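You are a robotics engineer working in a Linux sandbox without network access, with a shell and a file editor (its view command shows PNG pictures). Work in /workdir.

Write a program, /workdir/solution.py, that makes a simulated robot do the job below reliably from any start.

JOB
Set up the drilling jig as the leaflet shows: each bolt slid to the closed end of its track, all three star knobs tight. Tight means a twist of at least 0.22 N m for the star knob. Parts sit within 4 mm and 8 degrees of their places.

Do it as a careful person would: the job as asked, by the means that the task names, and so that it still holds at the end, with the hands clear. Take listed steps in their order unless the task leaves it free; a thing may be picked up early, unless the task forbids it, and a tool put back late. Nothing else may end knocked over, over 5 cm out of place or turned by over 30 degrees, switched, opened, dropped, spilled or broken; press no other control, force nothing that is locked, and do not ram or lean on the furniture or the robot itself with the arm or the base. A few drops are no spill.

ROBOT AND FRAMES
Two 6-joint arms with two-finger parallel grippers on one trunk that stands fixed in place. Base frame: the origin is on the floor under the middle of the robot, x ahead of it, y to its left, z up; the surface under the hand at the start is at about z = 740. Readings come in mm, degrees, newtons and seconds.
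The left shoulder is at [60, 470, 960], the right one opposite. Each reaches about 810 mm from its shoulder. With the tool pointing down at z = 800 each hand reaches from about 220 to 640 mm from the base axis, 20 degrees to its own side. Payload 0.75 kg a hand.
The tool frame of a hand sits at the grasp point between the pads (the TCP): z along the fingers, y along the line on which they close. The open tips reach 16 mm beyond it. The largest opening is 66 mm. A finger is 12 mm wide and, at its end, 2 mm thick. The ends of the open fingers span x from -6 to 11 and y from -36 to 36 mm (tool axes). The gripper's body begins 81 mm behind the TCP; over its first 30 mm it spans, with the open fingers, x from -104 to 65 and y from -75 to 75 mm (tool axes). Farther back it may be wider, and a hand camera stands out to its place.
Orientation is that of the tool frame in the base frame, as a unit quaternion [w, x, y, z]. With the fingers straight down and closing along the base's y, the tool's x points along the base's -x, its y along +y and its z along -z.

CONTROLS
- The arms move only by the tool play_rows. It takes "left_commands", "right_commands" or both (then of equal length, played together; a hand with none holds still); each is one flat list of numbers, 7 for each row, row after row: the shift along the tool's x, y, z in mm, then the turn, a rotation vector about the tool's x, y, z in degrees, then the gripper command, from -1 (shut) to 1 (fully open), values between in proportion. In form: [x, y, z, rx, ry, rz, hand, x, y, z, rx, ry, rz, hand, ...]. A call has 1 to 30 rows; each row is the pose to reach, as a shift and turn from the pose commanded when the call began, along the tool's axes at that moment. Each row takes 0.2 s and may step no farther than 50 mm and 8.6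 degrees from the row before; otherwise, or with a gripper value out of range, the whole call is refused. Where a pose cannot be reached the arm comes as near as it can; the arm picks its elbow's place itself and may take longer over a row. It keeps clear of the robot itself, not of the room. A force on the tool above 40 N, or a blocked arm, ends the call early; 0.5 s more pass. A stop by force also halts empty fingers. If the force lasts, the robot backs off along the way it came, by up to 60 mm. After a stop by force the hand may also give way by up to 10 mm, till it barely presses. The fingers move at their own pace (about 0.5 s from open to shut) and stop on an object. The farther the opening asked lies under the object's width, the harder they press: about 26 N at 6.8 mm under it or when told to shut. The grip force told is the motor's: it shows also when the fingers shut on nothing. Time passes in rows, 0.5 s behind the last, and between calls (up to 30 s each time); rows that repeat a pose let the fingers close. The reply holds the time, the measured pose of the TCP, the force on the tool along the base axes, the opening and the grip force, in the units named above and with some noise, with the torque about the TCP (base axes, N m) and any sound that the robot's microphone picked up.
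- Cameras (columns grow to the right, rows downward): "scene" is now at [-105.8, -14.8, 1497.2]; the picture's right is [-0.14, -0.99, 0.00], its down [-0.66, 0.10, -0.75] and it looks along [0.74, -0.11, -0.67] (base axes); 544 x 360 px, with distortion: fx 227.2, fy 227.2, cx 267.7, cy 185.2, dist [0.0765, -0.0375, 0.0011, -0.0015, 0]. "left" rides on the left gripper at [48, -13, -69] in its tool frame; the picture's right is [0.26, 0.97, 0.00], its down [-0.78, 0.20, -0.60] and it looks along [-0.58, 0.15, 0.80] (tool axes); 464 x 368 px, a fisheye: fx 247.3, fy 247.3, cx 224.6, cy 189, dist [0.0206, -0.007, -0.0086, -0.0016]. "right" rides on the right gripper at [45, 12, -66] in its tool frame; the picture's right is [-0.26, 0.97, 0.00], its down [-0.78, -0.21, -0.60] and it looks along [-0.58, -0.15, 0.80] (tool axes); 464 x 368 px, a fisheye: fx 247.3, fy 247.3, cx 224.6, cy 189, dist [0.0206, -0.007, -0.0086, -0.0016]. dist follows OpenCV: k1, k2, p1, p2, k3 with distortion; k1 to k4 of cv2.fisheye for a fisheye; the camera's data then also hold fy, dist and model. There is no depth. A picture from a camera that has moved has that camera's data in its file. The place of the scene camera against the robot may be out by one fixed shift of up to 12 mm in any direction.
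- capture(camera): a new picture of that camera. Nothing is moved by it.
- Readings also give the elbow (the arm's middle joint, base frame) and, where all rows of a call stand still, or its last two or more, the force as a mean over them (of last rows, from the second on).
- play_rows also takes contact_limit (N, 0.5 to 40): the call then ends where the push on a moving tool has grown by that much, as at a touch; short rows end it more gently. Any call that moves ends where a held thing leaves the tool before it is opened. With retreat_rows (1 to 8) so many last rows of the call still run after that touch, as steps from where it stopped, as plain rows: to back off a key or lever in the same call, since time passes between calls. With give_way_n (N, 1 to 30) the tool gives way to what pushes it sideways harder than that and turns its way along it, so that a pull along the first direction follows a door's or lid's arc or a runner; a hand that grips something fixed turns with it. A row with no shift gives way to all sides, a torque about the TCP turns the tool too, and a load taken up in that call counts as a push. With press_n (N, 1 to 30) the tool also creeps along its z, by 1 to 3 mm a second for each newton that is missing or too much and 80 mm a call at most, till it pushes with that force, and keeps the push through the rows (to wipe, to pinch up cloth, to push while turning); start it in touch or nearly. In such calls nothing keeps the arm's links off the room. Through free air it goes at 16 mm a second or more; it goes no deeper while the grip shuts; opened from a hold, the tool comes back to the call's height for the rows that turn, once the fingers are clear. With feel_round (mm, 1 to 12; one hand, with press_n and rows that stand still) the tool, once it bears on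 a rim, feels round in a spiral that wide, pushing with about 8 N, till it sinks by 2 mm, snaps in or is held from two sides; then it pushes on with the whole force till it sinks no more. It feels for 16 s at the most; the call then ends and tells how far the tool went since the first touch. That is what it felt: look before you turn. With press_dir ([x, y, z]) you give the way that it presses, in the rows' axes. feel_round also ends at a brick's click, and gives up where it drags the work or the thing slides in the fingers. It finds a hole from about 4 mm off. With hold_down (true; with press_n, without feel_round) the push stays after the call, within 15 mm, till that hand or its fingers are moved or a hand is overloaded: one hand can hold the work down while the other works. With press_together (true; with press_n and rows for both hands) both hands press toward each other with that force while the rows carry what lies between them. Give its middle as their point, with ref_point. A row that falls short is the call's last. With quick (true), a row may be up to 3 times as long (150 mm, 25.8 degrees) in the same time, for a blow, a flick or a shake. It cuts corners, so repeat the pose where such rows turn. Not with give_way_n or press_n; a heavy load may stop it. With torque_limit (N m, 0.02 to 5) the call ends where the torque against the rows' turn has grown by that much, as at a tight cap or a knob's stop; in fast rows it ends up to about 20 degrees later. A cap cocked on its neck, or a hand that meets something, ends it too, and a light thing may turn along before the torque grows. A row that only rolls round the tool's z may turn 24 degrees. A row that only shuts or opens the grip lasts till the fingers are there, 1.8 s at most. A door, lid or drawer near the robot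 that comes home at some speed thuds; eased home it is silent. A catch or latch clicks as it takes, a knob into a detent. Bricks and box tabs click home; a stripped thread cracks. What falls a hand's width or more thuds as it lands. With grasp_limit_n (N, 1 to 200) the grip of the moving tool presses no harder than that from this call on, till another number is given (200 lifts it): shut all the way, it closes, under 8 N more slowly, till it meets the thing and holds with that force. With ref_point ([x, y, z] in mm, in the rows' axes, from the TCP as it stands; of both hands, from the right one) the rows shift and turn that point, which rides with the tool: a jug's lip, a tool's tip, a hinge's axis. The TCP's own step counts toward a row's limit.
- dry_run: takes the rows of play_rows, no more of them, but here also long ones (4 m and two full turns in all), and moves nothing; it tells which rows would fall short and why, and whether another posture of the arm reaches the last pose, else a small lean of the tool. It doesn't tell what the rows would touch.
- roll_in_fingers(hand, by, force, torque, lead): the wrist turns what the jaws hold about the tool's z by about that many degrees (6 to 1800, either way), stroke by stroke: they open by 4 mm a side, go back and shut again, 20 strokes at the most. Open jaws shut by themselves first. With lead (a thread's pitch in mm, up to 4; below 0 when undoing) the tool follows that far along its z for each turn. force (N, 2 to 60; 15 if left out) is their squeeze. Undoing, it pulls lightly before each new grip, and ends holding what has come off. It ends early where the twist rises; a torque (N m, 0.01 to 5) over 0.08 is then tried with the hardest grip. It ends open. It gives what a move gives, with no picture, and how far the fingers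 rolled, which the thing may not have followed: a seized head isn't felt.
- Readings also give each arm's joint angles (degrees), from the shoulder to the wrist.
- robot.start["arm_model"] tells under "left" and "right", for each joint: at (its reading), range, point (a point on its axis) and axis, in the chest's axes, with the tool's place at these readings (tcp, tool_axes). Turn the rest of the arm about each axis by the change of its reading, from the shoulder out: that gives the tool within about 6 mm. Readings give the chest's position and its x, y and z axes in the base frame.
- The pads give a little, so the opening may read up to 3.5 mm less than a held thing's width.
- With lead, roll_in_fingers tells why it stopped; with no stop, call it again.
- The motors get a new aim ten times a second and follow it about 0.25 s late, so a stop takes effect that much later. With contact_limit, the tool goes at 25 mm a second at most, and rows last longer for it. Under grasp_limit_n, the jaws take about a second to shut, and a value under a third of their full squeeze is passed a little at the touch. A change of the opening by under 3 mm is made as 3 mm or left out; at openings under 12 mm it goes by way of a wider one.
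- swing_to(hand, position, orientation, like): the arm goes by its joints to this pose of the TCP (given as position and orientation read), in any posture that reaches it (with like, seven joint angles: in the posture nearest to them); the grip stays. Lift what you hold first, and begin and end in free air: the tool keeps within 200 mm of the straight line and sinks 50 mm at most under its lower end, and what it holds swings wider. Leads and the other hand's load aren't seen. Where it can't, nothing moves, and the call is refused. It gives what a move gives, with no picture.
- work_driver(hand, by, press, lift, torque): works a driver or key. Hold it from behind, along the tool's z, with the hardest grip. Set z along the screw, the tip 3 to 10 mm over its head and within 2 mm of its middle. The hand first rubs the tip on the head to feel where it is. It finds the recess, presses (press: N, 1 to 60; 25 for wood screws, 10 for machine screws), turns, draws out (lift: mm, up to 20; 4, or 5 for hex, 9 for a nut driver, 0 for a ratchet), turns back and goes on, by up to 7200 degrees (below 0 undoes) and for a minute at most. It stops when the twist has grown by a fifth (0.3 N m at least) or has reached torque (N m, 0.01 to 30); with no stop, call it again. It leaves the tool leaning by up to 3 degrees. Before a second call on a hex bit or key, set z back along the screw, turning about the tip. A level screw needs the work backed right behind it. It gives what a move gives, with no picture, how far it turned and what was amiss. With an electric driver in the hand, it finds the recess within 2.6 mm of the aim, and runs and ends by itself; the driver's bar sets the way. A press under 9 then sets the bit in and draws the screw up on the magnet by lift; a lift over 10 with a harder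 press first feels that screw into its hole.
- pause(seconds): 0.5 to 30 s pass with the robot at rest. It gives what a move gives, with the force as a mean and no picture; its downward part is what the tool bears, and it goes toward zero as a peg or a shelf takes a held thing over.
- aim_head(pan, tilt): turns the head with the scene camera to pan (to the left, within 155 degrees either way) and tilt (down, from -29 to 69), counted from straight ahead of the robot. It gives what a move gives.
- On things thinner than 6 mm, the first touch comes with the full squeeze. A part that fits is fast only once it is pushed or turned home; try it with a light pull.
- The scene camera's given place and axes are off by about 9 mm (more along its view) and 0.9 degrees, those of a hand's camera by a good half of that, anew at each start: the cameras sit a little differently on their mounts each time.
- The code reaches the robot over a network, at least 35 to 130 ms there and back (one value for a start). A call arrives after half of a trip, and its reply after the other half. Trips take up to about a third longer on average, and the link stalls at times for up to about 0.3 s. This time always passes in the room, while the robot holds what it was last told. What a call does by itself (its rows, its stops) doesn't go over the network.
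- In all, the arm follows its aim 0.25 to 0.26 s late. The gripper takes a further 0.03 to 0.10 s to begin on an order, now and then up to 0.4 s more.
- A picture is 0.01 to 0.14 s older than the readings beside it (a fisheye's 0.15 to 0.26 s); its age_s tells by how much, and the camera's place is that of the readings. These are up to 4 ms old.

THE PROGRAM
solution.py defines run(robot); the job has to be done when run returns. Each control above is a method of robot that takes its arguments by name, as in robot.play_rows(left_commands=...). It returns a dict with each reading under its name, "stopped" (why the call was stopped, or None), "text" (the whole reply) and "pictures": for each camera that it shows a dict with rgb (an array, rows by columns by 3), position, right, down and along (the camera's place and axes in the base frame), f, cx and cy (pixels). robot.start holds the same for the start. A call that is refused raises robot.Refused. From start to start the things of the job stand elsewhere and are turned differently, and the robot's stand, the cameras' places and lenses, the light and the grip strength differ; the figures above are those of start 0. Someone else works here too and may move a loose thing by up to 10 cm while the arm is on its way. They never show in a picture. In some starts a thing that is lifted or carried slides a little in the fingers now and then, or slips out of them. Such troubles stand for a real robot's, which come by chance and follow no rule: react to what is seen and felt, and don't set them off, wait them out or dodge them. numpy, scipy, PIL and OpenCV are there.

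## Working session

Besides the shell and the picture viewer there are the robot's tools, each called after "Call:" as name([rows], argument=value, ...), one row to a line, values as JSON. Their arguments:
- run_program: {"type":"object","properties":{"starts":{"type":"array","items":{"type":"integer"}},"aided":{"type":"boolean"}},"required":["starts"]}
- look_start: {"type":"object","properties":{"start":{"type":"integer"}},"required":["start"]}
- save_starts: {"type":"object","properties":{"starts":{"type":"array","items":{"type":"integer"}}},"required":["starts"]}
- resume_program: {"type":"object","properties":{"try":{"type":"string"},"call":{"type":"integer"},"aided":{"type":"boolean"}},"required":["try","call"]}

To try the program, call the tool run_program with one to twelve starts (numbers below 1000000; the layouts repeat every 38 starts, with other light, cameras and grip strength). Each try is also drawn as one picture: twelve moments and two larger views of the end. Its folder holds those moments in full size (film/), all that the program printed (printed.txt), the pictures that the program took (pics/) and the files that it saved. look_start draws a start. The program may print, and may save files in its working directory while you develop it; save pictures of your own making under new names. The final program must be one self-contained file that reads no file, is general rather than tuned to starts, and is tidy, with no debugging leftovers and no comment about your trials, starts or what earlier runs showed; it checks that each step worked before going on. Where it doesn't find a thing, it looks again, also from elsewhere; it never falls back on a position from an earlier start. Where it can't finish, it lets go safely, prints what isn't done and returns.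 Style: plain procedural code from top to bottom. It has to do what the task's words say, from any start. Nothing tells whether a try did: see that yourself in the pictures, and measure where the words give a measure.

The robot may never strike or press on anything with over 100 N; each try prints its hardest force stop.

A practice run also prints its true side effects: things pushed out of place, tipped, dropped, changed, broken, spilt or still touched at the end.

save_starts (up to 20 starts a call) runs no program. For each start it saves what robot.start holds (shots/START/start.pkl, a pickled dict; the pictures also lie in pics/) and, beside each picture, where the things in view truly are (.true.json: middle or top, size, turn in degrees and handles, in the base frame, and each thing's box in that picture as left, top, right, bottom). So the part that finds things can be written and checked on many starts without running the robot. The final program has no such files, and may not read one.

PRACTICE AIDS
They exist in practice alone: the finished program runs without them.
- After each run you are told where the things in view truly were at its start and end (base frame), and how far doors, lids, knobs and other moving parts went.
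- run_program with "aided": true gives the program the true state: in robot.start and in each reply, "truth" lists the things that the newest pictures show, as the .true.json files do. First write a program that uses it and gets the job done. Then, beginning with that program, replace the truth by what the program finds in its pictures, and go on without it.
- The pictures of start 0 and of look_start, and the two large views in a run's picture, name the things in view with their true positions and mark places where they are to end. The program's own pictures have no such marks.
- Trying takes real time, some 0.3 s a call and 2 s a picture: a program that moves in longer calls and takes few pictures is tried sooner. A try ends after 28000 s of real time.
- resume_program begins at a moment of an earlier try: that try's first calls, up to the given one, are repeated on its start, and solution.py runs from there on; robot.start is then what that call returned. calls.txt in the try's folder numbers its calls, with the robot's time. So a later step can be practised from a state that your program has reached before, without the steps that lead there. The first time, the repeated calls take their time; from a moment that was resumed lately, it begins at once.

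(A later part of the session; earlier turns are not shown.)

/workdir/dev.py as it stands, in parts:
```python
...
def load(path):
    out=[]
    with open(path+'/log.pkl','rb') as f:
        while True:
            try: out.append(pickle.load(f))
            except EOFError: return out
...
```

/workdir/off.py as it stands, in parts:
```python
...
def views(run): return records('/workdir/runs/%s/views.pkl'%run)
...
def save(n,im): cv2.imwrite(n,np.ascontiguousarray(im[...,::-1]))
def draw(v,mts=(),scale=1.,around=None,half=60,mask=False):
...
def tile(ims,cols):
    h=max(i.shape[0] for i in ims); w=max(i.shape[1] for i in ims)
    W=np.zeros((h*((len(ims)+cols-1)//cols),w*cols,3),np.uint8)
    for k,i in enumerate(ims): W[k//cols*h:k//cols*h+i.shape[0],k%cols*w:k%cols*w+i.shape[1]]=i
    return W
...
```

View /workdir/start0/pics/000_scene.png

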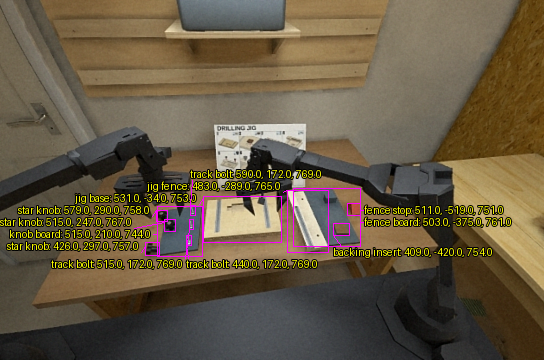

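```bash
cd /workdir && python -c "
from off import *
for r in ('016_start38','016_start50'):
    for t in pickle.load(open('runs/%s/things.pkl'%r,'rb')): print(t)
    vs=views(r); print([(v['n'],v['side'],v['tag'] if not isinstance(v['tag'],dict) else v['tag']['name']) for v in vs])
"; ls tmp; ls
```

```text
{'name': 'jig base', 'centre': [531.0, -34.0, 753.0], 'size': [300.0, 200.0, 26.0], 'yaw': 87.0, 'tilt': 0, 'foot_top_z': [740.0, 766.0]}
{'name': 'backing insert', 'centre': [409.0, -420.0, 754.0], 'size': [50.0, 50.0, 11.0], 'yaw': -8.0, 'tilt': 0, 'foot_top_z': [749.0, 760.0]}
{'name': 'jig fence', 'centre': [483.0, -289.0, 765.0], 'size': [300.0, 81.0, 32.0], 'yaw': -178.0, 'tilt': 0, 'foot_top_z': [749.0, 781.0]}
{'name': 'fence stop', 'centre': [511.0, -519.0, 751.0], 'size': [36.0, 45.0, 48.0], 'yaw': -95.0, 'tilt': 44, 'foot_top_z': [718.0, 784.0]}
{'name': 'track bolt', 'centre': [440.0, 172.0, 769.0], 'size': [12.0, 22.0, 40.0], 'yaw': -90.0, 'tilt': 0, 'foot_top_z': [749.0, 789.0]}
{'name': 'track bolt', 'centre': [515.0, 172.0, 769.0], 'size': [12.0, 22.0, 40.0], 'yaw': -90.0, 'tilt': 0, 'foot_top_z': [749.0, 789.0]}
{'name': 'track bolt', 'centre': [590.0, 172.0, 769.0], 'size': [12.0, 22.0, 40.0], 'yaw': -90.0, 'tilt': 0, 'foot_top_z': [749.0, 789.0]}
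{'name': 'star knob', 'centre': [426.0, 297.0, 757.0], 'size': [39.0, 37.0, 37.0], 'yaw': -13.0, 'tilt': 69, 'foot_top_z': [726.0, 788.0]}
{'name': 'star knob', 'centre': [515.0, 247.0, 767.0], 'size': [39.0, 37.0, 37.0], 'yaw': 90.0, 'tilt': 0, 'foot_top_z': [749.0, 786.0]}
{'name': 'star knob', 'centre': [579.0, 290.0, 758.0], 'size': [39.0, 37.0, 37.0], 'yaw': -119.0, 'tilt': 0, 'foot_top_z': [740.0, 777.0]}
{'name': 'fence board', 'centre': [503.0, -375.0, 761.0], 'size': [200.0, 310.0, 43.0], 'yaw': -92.0, 'tilt': 0, 'foot_top_z': [740.0, 783.0]}
{'name': 'knob board', 'centre': [515.0, 210.0, 744.0], 'size': [140.0, 220.0, 9.0], 'yaw': -90.0, 'tilt': 0, 'foot_top_z': [740.0, 749.0]}
{'name': 'leaflet', 'centre': [800.0, -150.0, 873.0], 'size': [420.0, 193.0, 265.0], 'yaw': -96.0, 'tilt': 0, 'foot_top_z': [740.0, 1005.0]}
[(2, 'left', None), (4, 'right', None), (6, 'scene', None), (8, 'left', None), (10, 'left', None), (12, 'left', None), (15, 'left', None), (18, 'right', None), (20, 'right', None), (23, 'right', None), (25, 'right', None), (27, 'scene', None), (29, 'left', 'survey'), (31, 'left', 'survey'), (33, 'left', 'survey'), (35, 'left', 'survey'), (37, 'left', 'survey'), (39, 'left', 'survey'), (41, 'left', 'track bolt'), (43, 'left', 'track bolt'), (45, 'left', 'track bolt'), (47, 'left', 'track bolt'), (49, 'left', 'track bolt'), (51, 'left', 'track bolt'), (53, 'left', 'track bolt'), (55, 'left', 'track bolt'), (57, 'left', 'track bolt'), (59, 'left', 'star knob'), (61, 'left', 'star knob'), (63, 'left', 'star knob'), (65, 'left', 'star knob'), (67, 'left', 'star knob'), (69, 'left', 'star knob'), (71, 'left', 'star knob'), (73, 'left', 'star knob'), (75, 'left', 'star knob'), (79, 'right', 'survey'), (81, 'right', 'survey'), (83, 'right', 'survey'), (85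, 'right', 'survey'), (87, 'right', 'survey'), (89, 'right', 'survey'), (91, 'right', 'backing insert'), (93, 'right', 'backing insert'), (95, 'right', 'backing insert'), (97, 'right', 'fence stop'), (99, 'right', 'fence stop'), (101, 'right', 'fence stop')]
{'name': 'jig base', 'centre': [476.0, -71.0, 753.0], 'size': [300.0, 200.0, 26.0], 'yaw': -27.0, 'tilt': 0, 'foot_top_z': [740.0, 766.0]}
{'name': 'backing insert', 'centre': [490.0, -435.0, 754.0], 'size': [50.0, 50.0, 11.0], 'yaw': -136.0, 'tilt': 0, 'foot_top_z': [749.0, 760.0]}
{'name': 'jig fence', 'centre': [492.0, -321.0, 765.0], 'size': [300.0, 81.0, 32.0], 'yaw': 178.0, 'tilt': 0, 'foot_top_z': [749.0, 781.0]}
{'name': 'fence stop', 'centre': [612.0, -440.0, 760.0], 'size': [36.0, 45.0, 48.0], 'yaw': 49.0, 'tilt': 44, 'foot_top_z': [727.0, 793.0]}
{'name': 'track bolt', 'centre': [369.0, 223.0, 745.0], 'size': [12.0, 22.0, 40.0], 'yaw': -179.0, 'tilt': 94, 'foot_top_z': [738.0, 752.0]}
{'name': 'track bolt', 'centre': [501.0, 166.0, 769.0], 'size': [12.0, 22.0, 40.0], 'yaw': -25.0, 'tilt': 0, 'foot_top_z': [749.0, 789.0]}
{'name': 'track bolt', 'centre': [620.0, 292.0, 760.0], 'size': [12.0, 22.0, 40.0], 'yaw': -149.0, 'tilt': 0, 'foot_top_z': [740.0, 780.0]}
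{'name': 'star knob', 'centre': [448.0, 354.0, 758.0], 'size': [39.0, 37.0, 37.0], 'yaw': 172.0, 'tilt': 180, 'foot_top_z': [740.0, 777.0]}
{'name': 'star knob', 'centre': [515.0, 224.0, 767.0], 'size': [39.0, 37.0, 37.0], 'yaw': -158.0, 'tilt': 0, 'foot_top_z': [749.0, 786.0]}
{'name': 'star knob', 'centre': [590.0, 248.0, 767.0], 'size': [39.0, 37.0, 37.0], 'yaw': 90.0, 'tilt': 0, 'foot_top_z': [749.0, 786.0]}
{'name': 'fence board', 'centre': [491.0, -371.0, 761.0], 'size': [200.0, 310.0, 43.0], 'yaw': -92.0, 'tilt': 0, 'foot_top_z': [740.0, 783.0]}
{'name': 'knob board', 'centre': [515.0, 210.0, 744.0], 'size': [140.0, 220.0, 9.0], 'yaw': -90.0, 'tilt': 0, 'foot_top_z': [740.0, 749.0]}
{'name': 'leaflet', 'centre': [837.0, 13.0, 873.0], 'size': [420.0, 193.0, 265.0], 'yaw': -72.0, 'tilt': 0, 'foot_top_z': [740.0, 1005.0]}
[(2, 'left', None), (4, 'right', None), (6, 'scene', None), (8, 'left', None), (10, 'left', None), (13, 'left', None), (16, 'left', None), (20, 'right', None), (23, 'right', None), (26, 'right', None), (28, 'right', None), (31, 'scene', None), (33, 'left', 'survey'), (35, 'left', 'survey'), (37, 'left', 'survey'), (39, 'left', 'survey'), (41, 'left', 'survey'), (43, 'left', 'survey'), (45, 'left', 'track bolt'), (47, 'left', 'track bolt'), (49, 'left', 'track bolt'), (51, 'left', 'track bolt'), (53, 'left', 'track bolt'), (55, 'left', 'track bolt'), (57, 'left', 'track bolt'), (59, 'left', 'track bolt'), (61, 'left', 'track bolt'), (63, 'left', 'star knob'), (65, 'left', 'star knob'), (67, 'left', 'star knob'), (69, 'left', 'star knob'), (71, 'left', 'star knob'), (73, 'left', 'star knob'), (75, 'left', 'star knob'), (77, 'left', 'star knob'), (79, 'left', 'star knob'), (82, 'right', 'survey'), (84, 'right', 'survey'), (86, 'right', 'survey'), (88,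 'right', 'survey'), (90, 'right', 'survey'), (92, 'right', 'survey'), (94, 'right', 'backing insert'), (96, 'right', 'backing insert'), (98, 'right', 'backing insert'), (100, 'right', 'fence stop'), (102, 'right', 'fence stop'), (104, 'right', 'fence stop')]
a.png
b.png
baseT.pkl
c.png
cal.pkl
__pycache__
build.py
dev.py
devtail.py
edge.py
geo.py
kin.py
lib.py
mont.py
off.py
pics
runs
shots
solution.py
src
start0
t1.py
t2.py
t3.py
t4.py
t5.py
t6.py
t7.py
t8.py
t9.py
tab.py
tmp
x1.py
x2.py
```

```bash
cd /workdir && cat > t10.py <<'E'
from off import *
name=sys.argv[1]; lo,hi=int(sys.argv[2]),int(sys.argv[3]); half=int(sys.argv[4]); sc=float(sys.argv[5])
ims=[]
for r in sorted(glob.glob('runs/016_*')):
    for v in views(r[5:]):
        t=v['tag']
        if isinstance(t,dict) and t['name']==name and lo<=t['tilt']<=hi:
            ims.append((r,v))
print(len(ims))
step=int(sys.argv[6]); n=int(sys.argv[7])
sel=ims[::step][:n]
print([(r[-2:],v['n'],v['tag']['yaw'],v['tag']['tilt']) for r,v in sel])
save('tmp/a.png',tile([draw(v,(),sc,v['tag']['centre'],half) for r,v in sel],int(1500//(2*half*sc))))
E
python t10.py "star knob" 0 5 60 3 5 12
```

```text
78
[('38', 65, 90.0, 0), ('38', 75, -119.0, 0), ('41', 68, 90.0, 0), ('50', 69, -158.0, 0), ('50', 79, 90.0, 0), ('52', 69, 90.0, 0), ('58', 67, -7.0, 0), ('60', 67, -77.0, 0), ('61', 63, 57.0, 0), ('61', 73, 90.0, 0), ('62', 63, 90.0, 0), ('64', 62, 62.0, 0)]
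```

View /workdir/tmp/a.png

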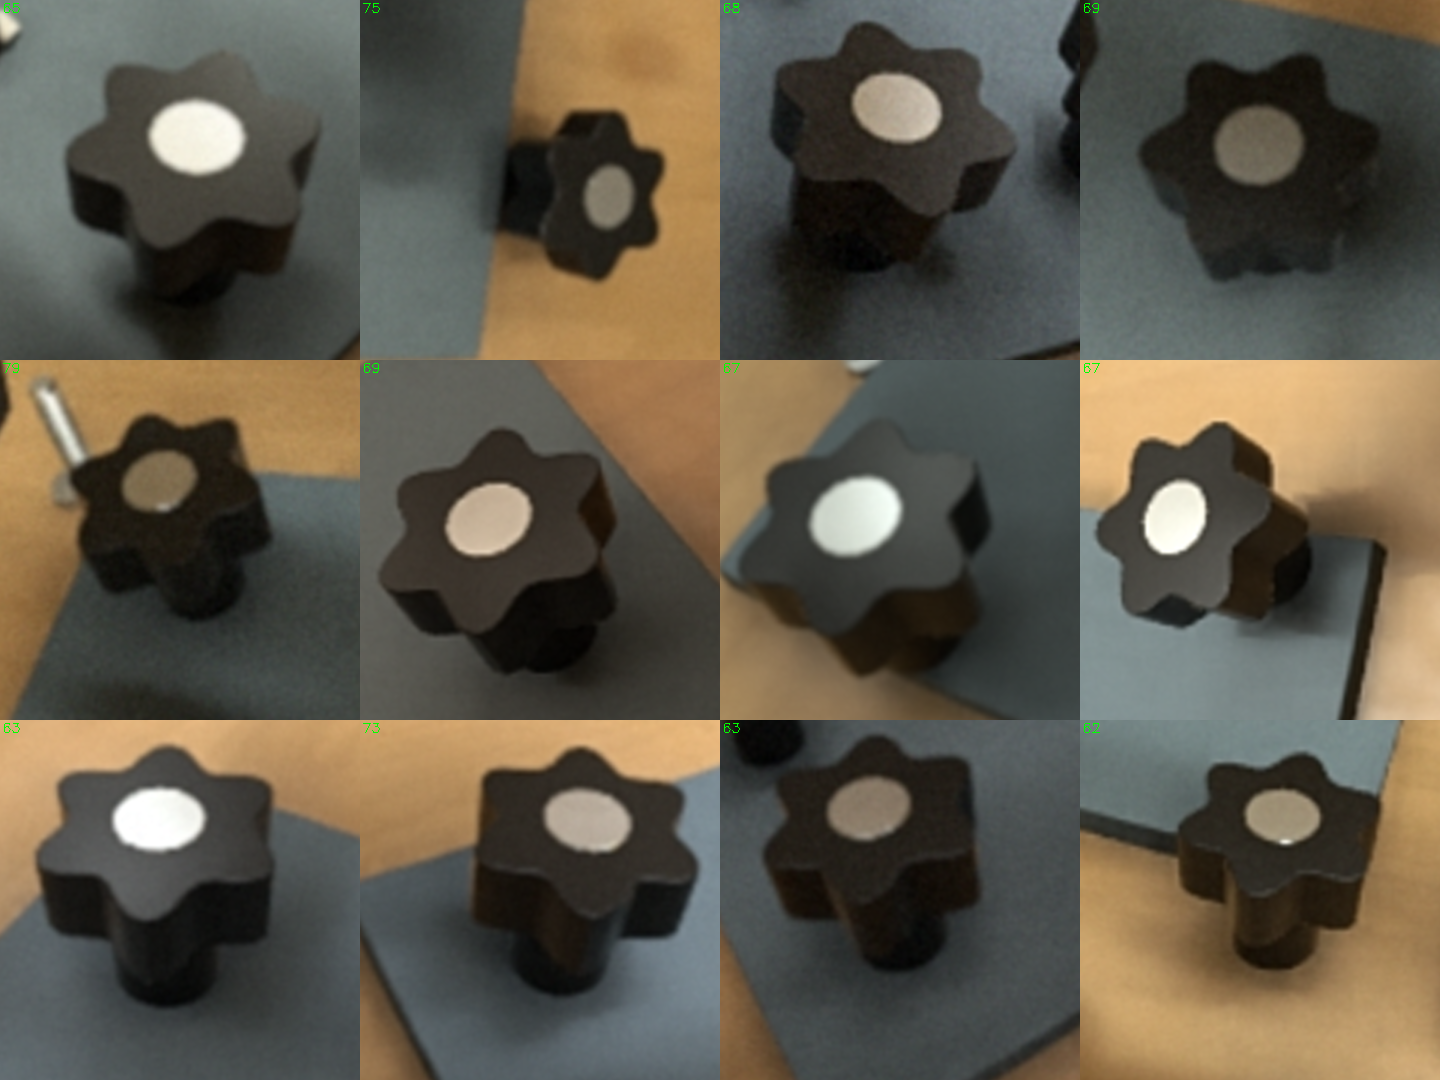

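```bash
cd /workdir && python t10.py "track bolt" 0 5 50 3 4 20 && cp tmp/a.png tmp/b.png && python t10.py "fence stop" 0 180 75 2 2 20
```

```text
90
[('38', 41, -90.0, 0), ('38', 49, -90.0, 0), ('38', 57, -90.0, 0), ('41', 54, -113.0, 0), ('50', 53, -25.0, 0), ('50', 61, -149.0, 0), ('52', 55, -90.0, 0), ('58', 45, -131.0, 0), ('58', 53, 54.0, 0), ('60', 45, -90.0, 0), ('60', 53, -69.0, 0), ('60', 61, -90.0, 0), ('61', 49, -90.0, 0), ('61', 57, -90.0, 0), ('62', 51, -90.0, 0), ('64', 42, -30.0, 0), ('64', 50, -90.0, 0), ('64', 58, -90.0, 0), ('69', 52, 87.0, 0), ('70', 45, 33.0, 0)]
36
[('38', 97, -95.0, 44), ('38', 101, -95.0, 44), ('41', 99, 97.0, 44), ('50', 100, 49.0, 44), ('50', 104, 49.0, 44), ('52', 100, -110.0, 44), ('58', 99, -133.0, 44), ('58', 103, -133.0, 44), ('60', 102, 10.0, 44), ('61', 98, 29.0, 90), ('61', 102, 29.0, 90), ('62', 98, 70.0, 44), ('64', 97, -49.0, 44), ('64', 101, -49.0, 44), ('69', 97, -2.0, 90), ('70', 98, -6.0, 90), ('70', 102, -6.0, 90), ('73', 100, -143.0, 56)]
```

View /workdir/tmp/b.png

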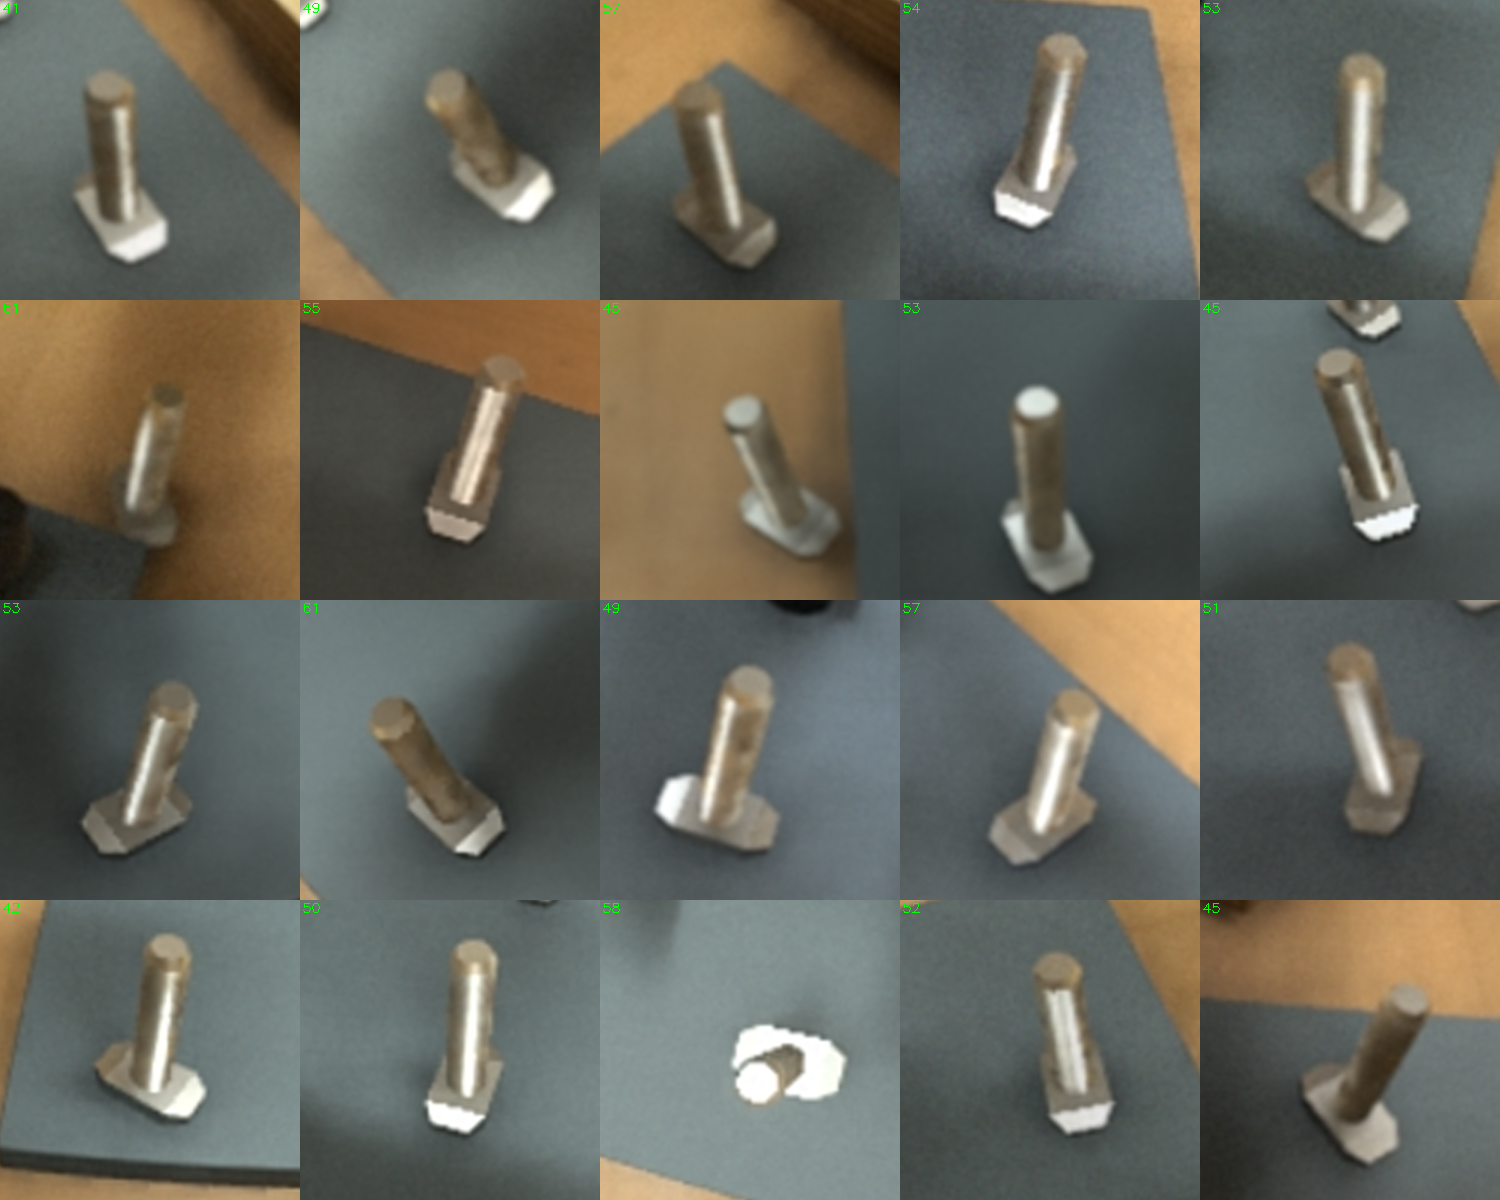

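View /workdir/tmp/a.png

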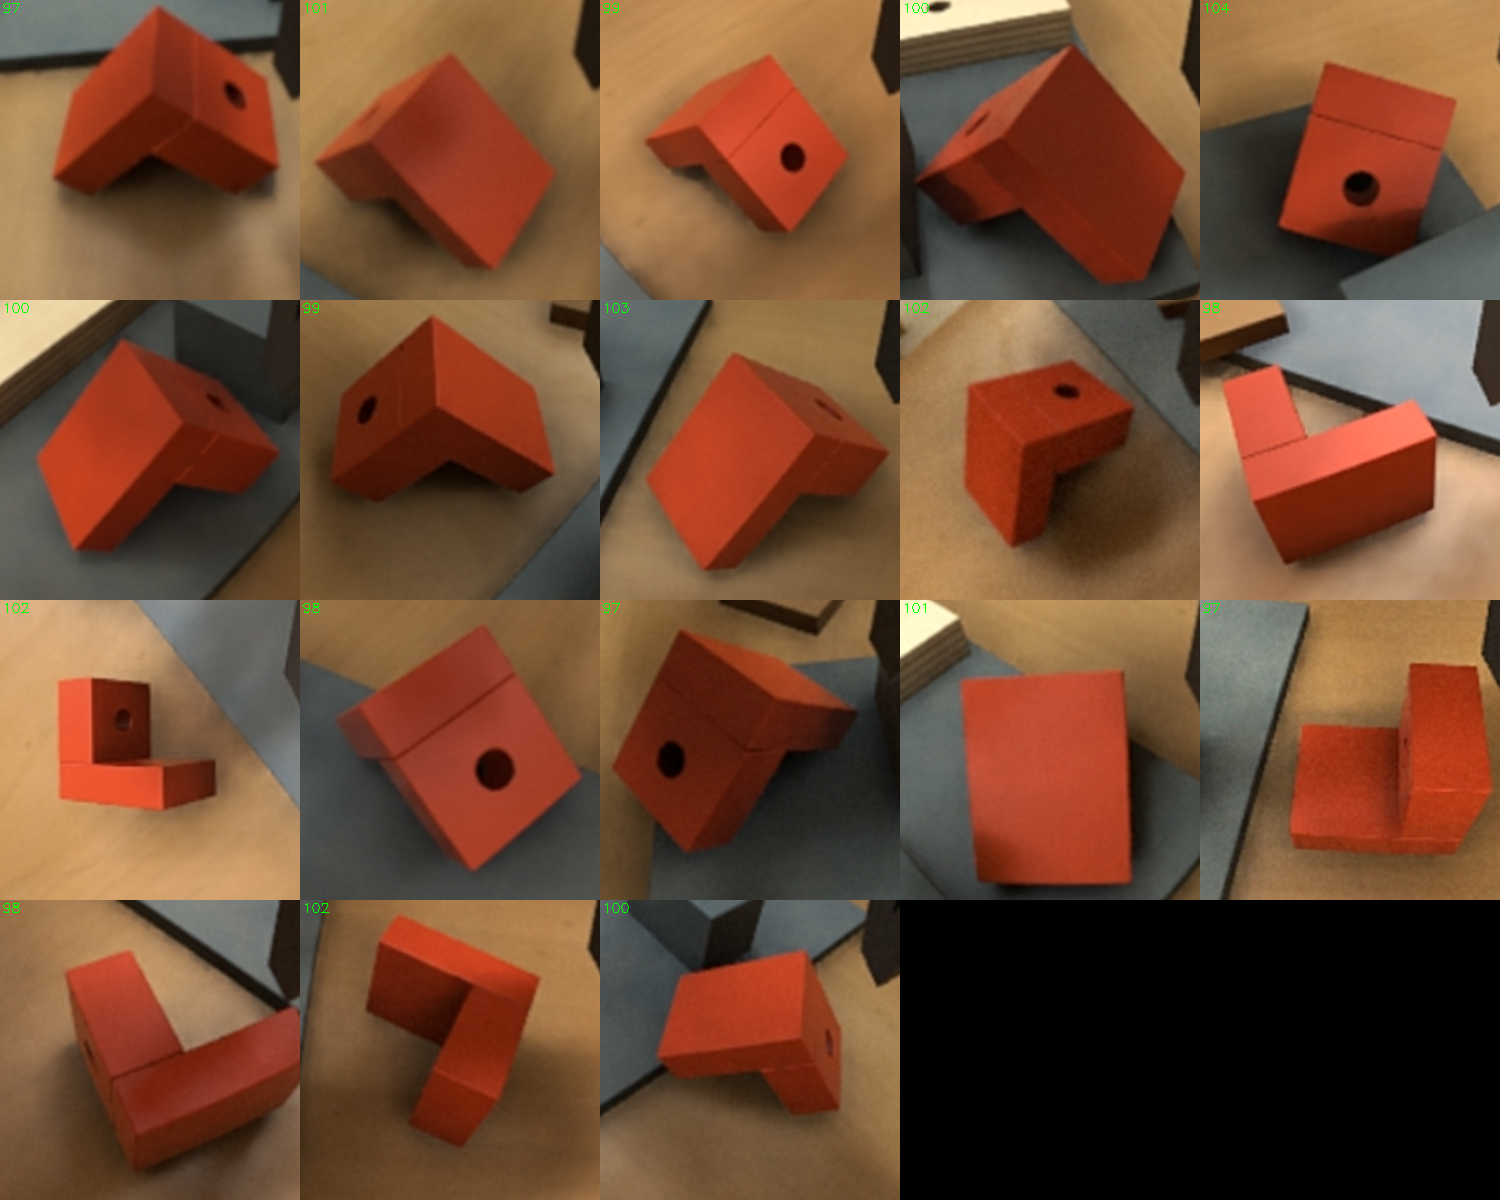

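```bash
cd /workdir && python t10.py "track bolt" 60 180 42 4.4 1 16
```

```text
18
[('41', 42, -90.0, 94), ('41', 44, -90.0, 94), ('41', 46, -90.0, 94), ('50', 45, -179.0, 94), ('50', 47, -179.0, 94), ('50', 49, -179.0, 94), ('52', 43, 173.0, 94), ('52', 45, 173.0, 94), ('52', 47, 173.0, 94), ('62', 41, 84.0, 101), ('62', 43, 84.0, 101), ('62', 45, 84.0, 101), ('69', 40, 99.0, 101), ('69', 42, 99.0, 101), ('69', 44, 99.0, 101), ('73', 42, 90.0, 101)]
```

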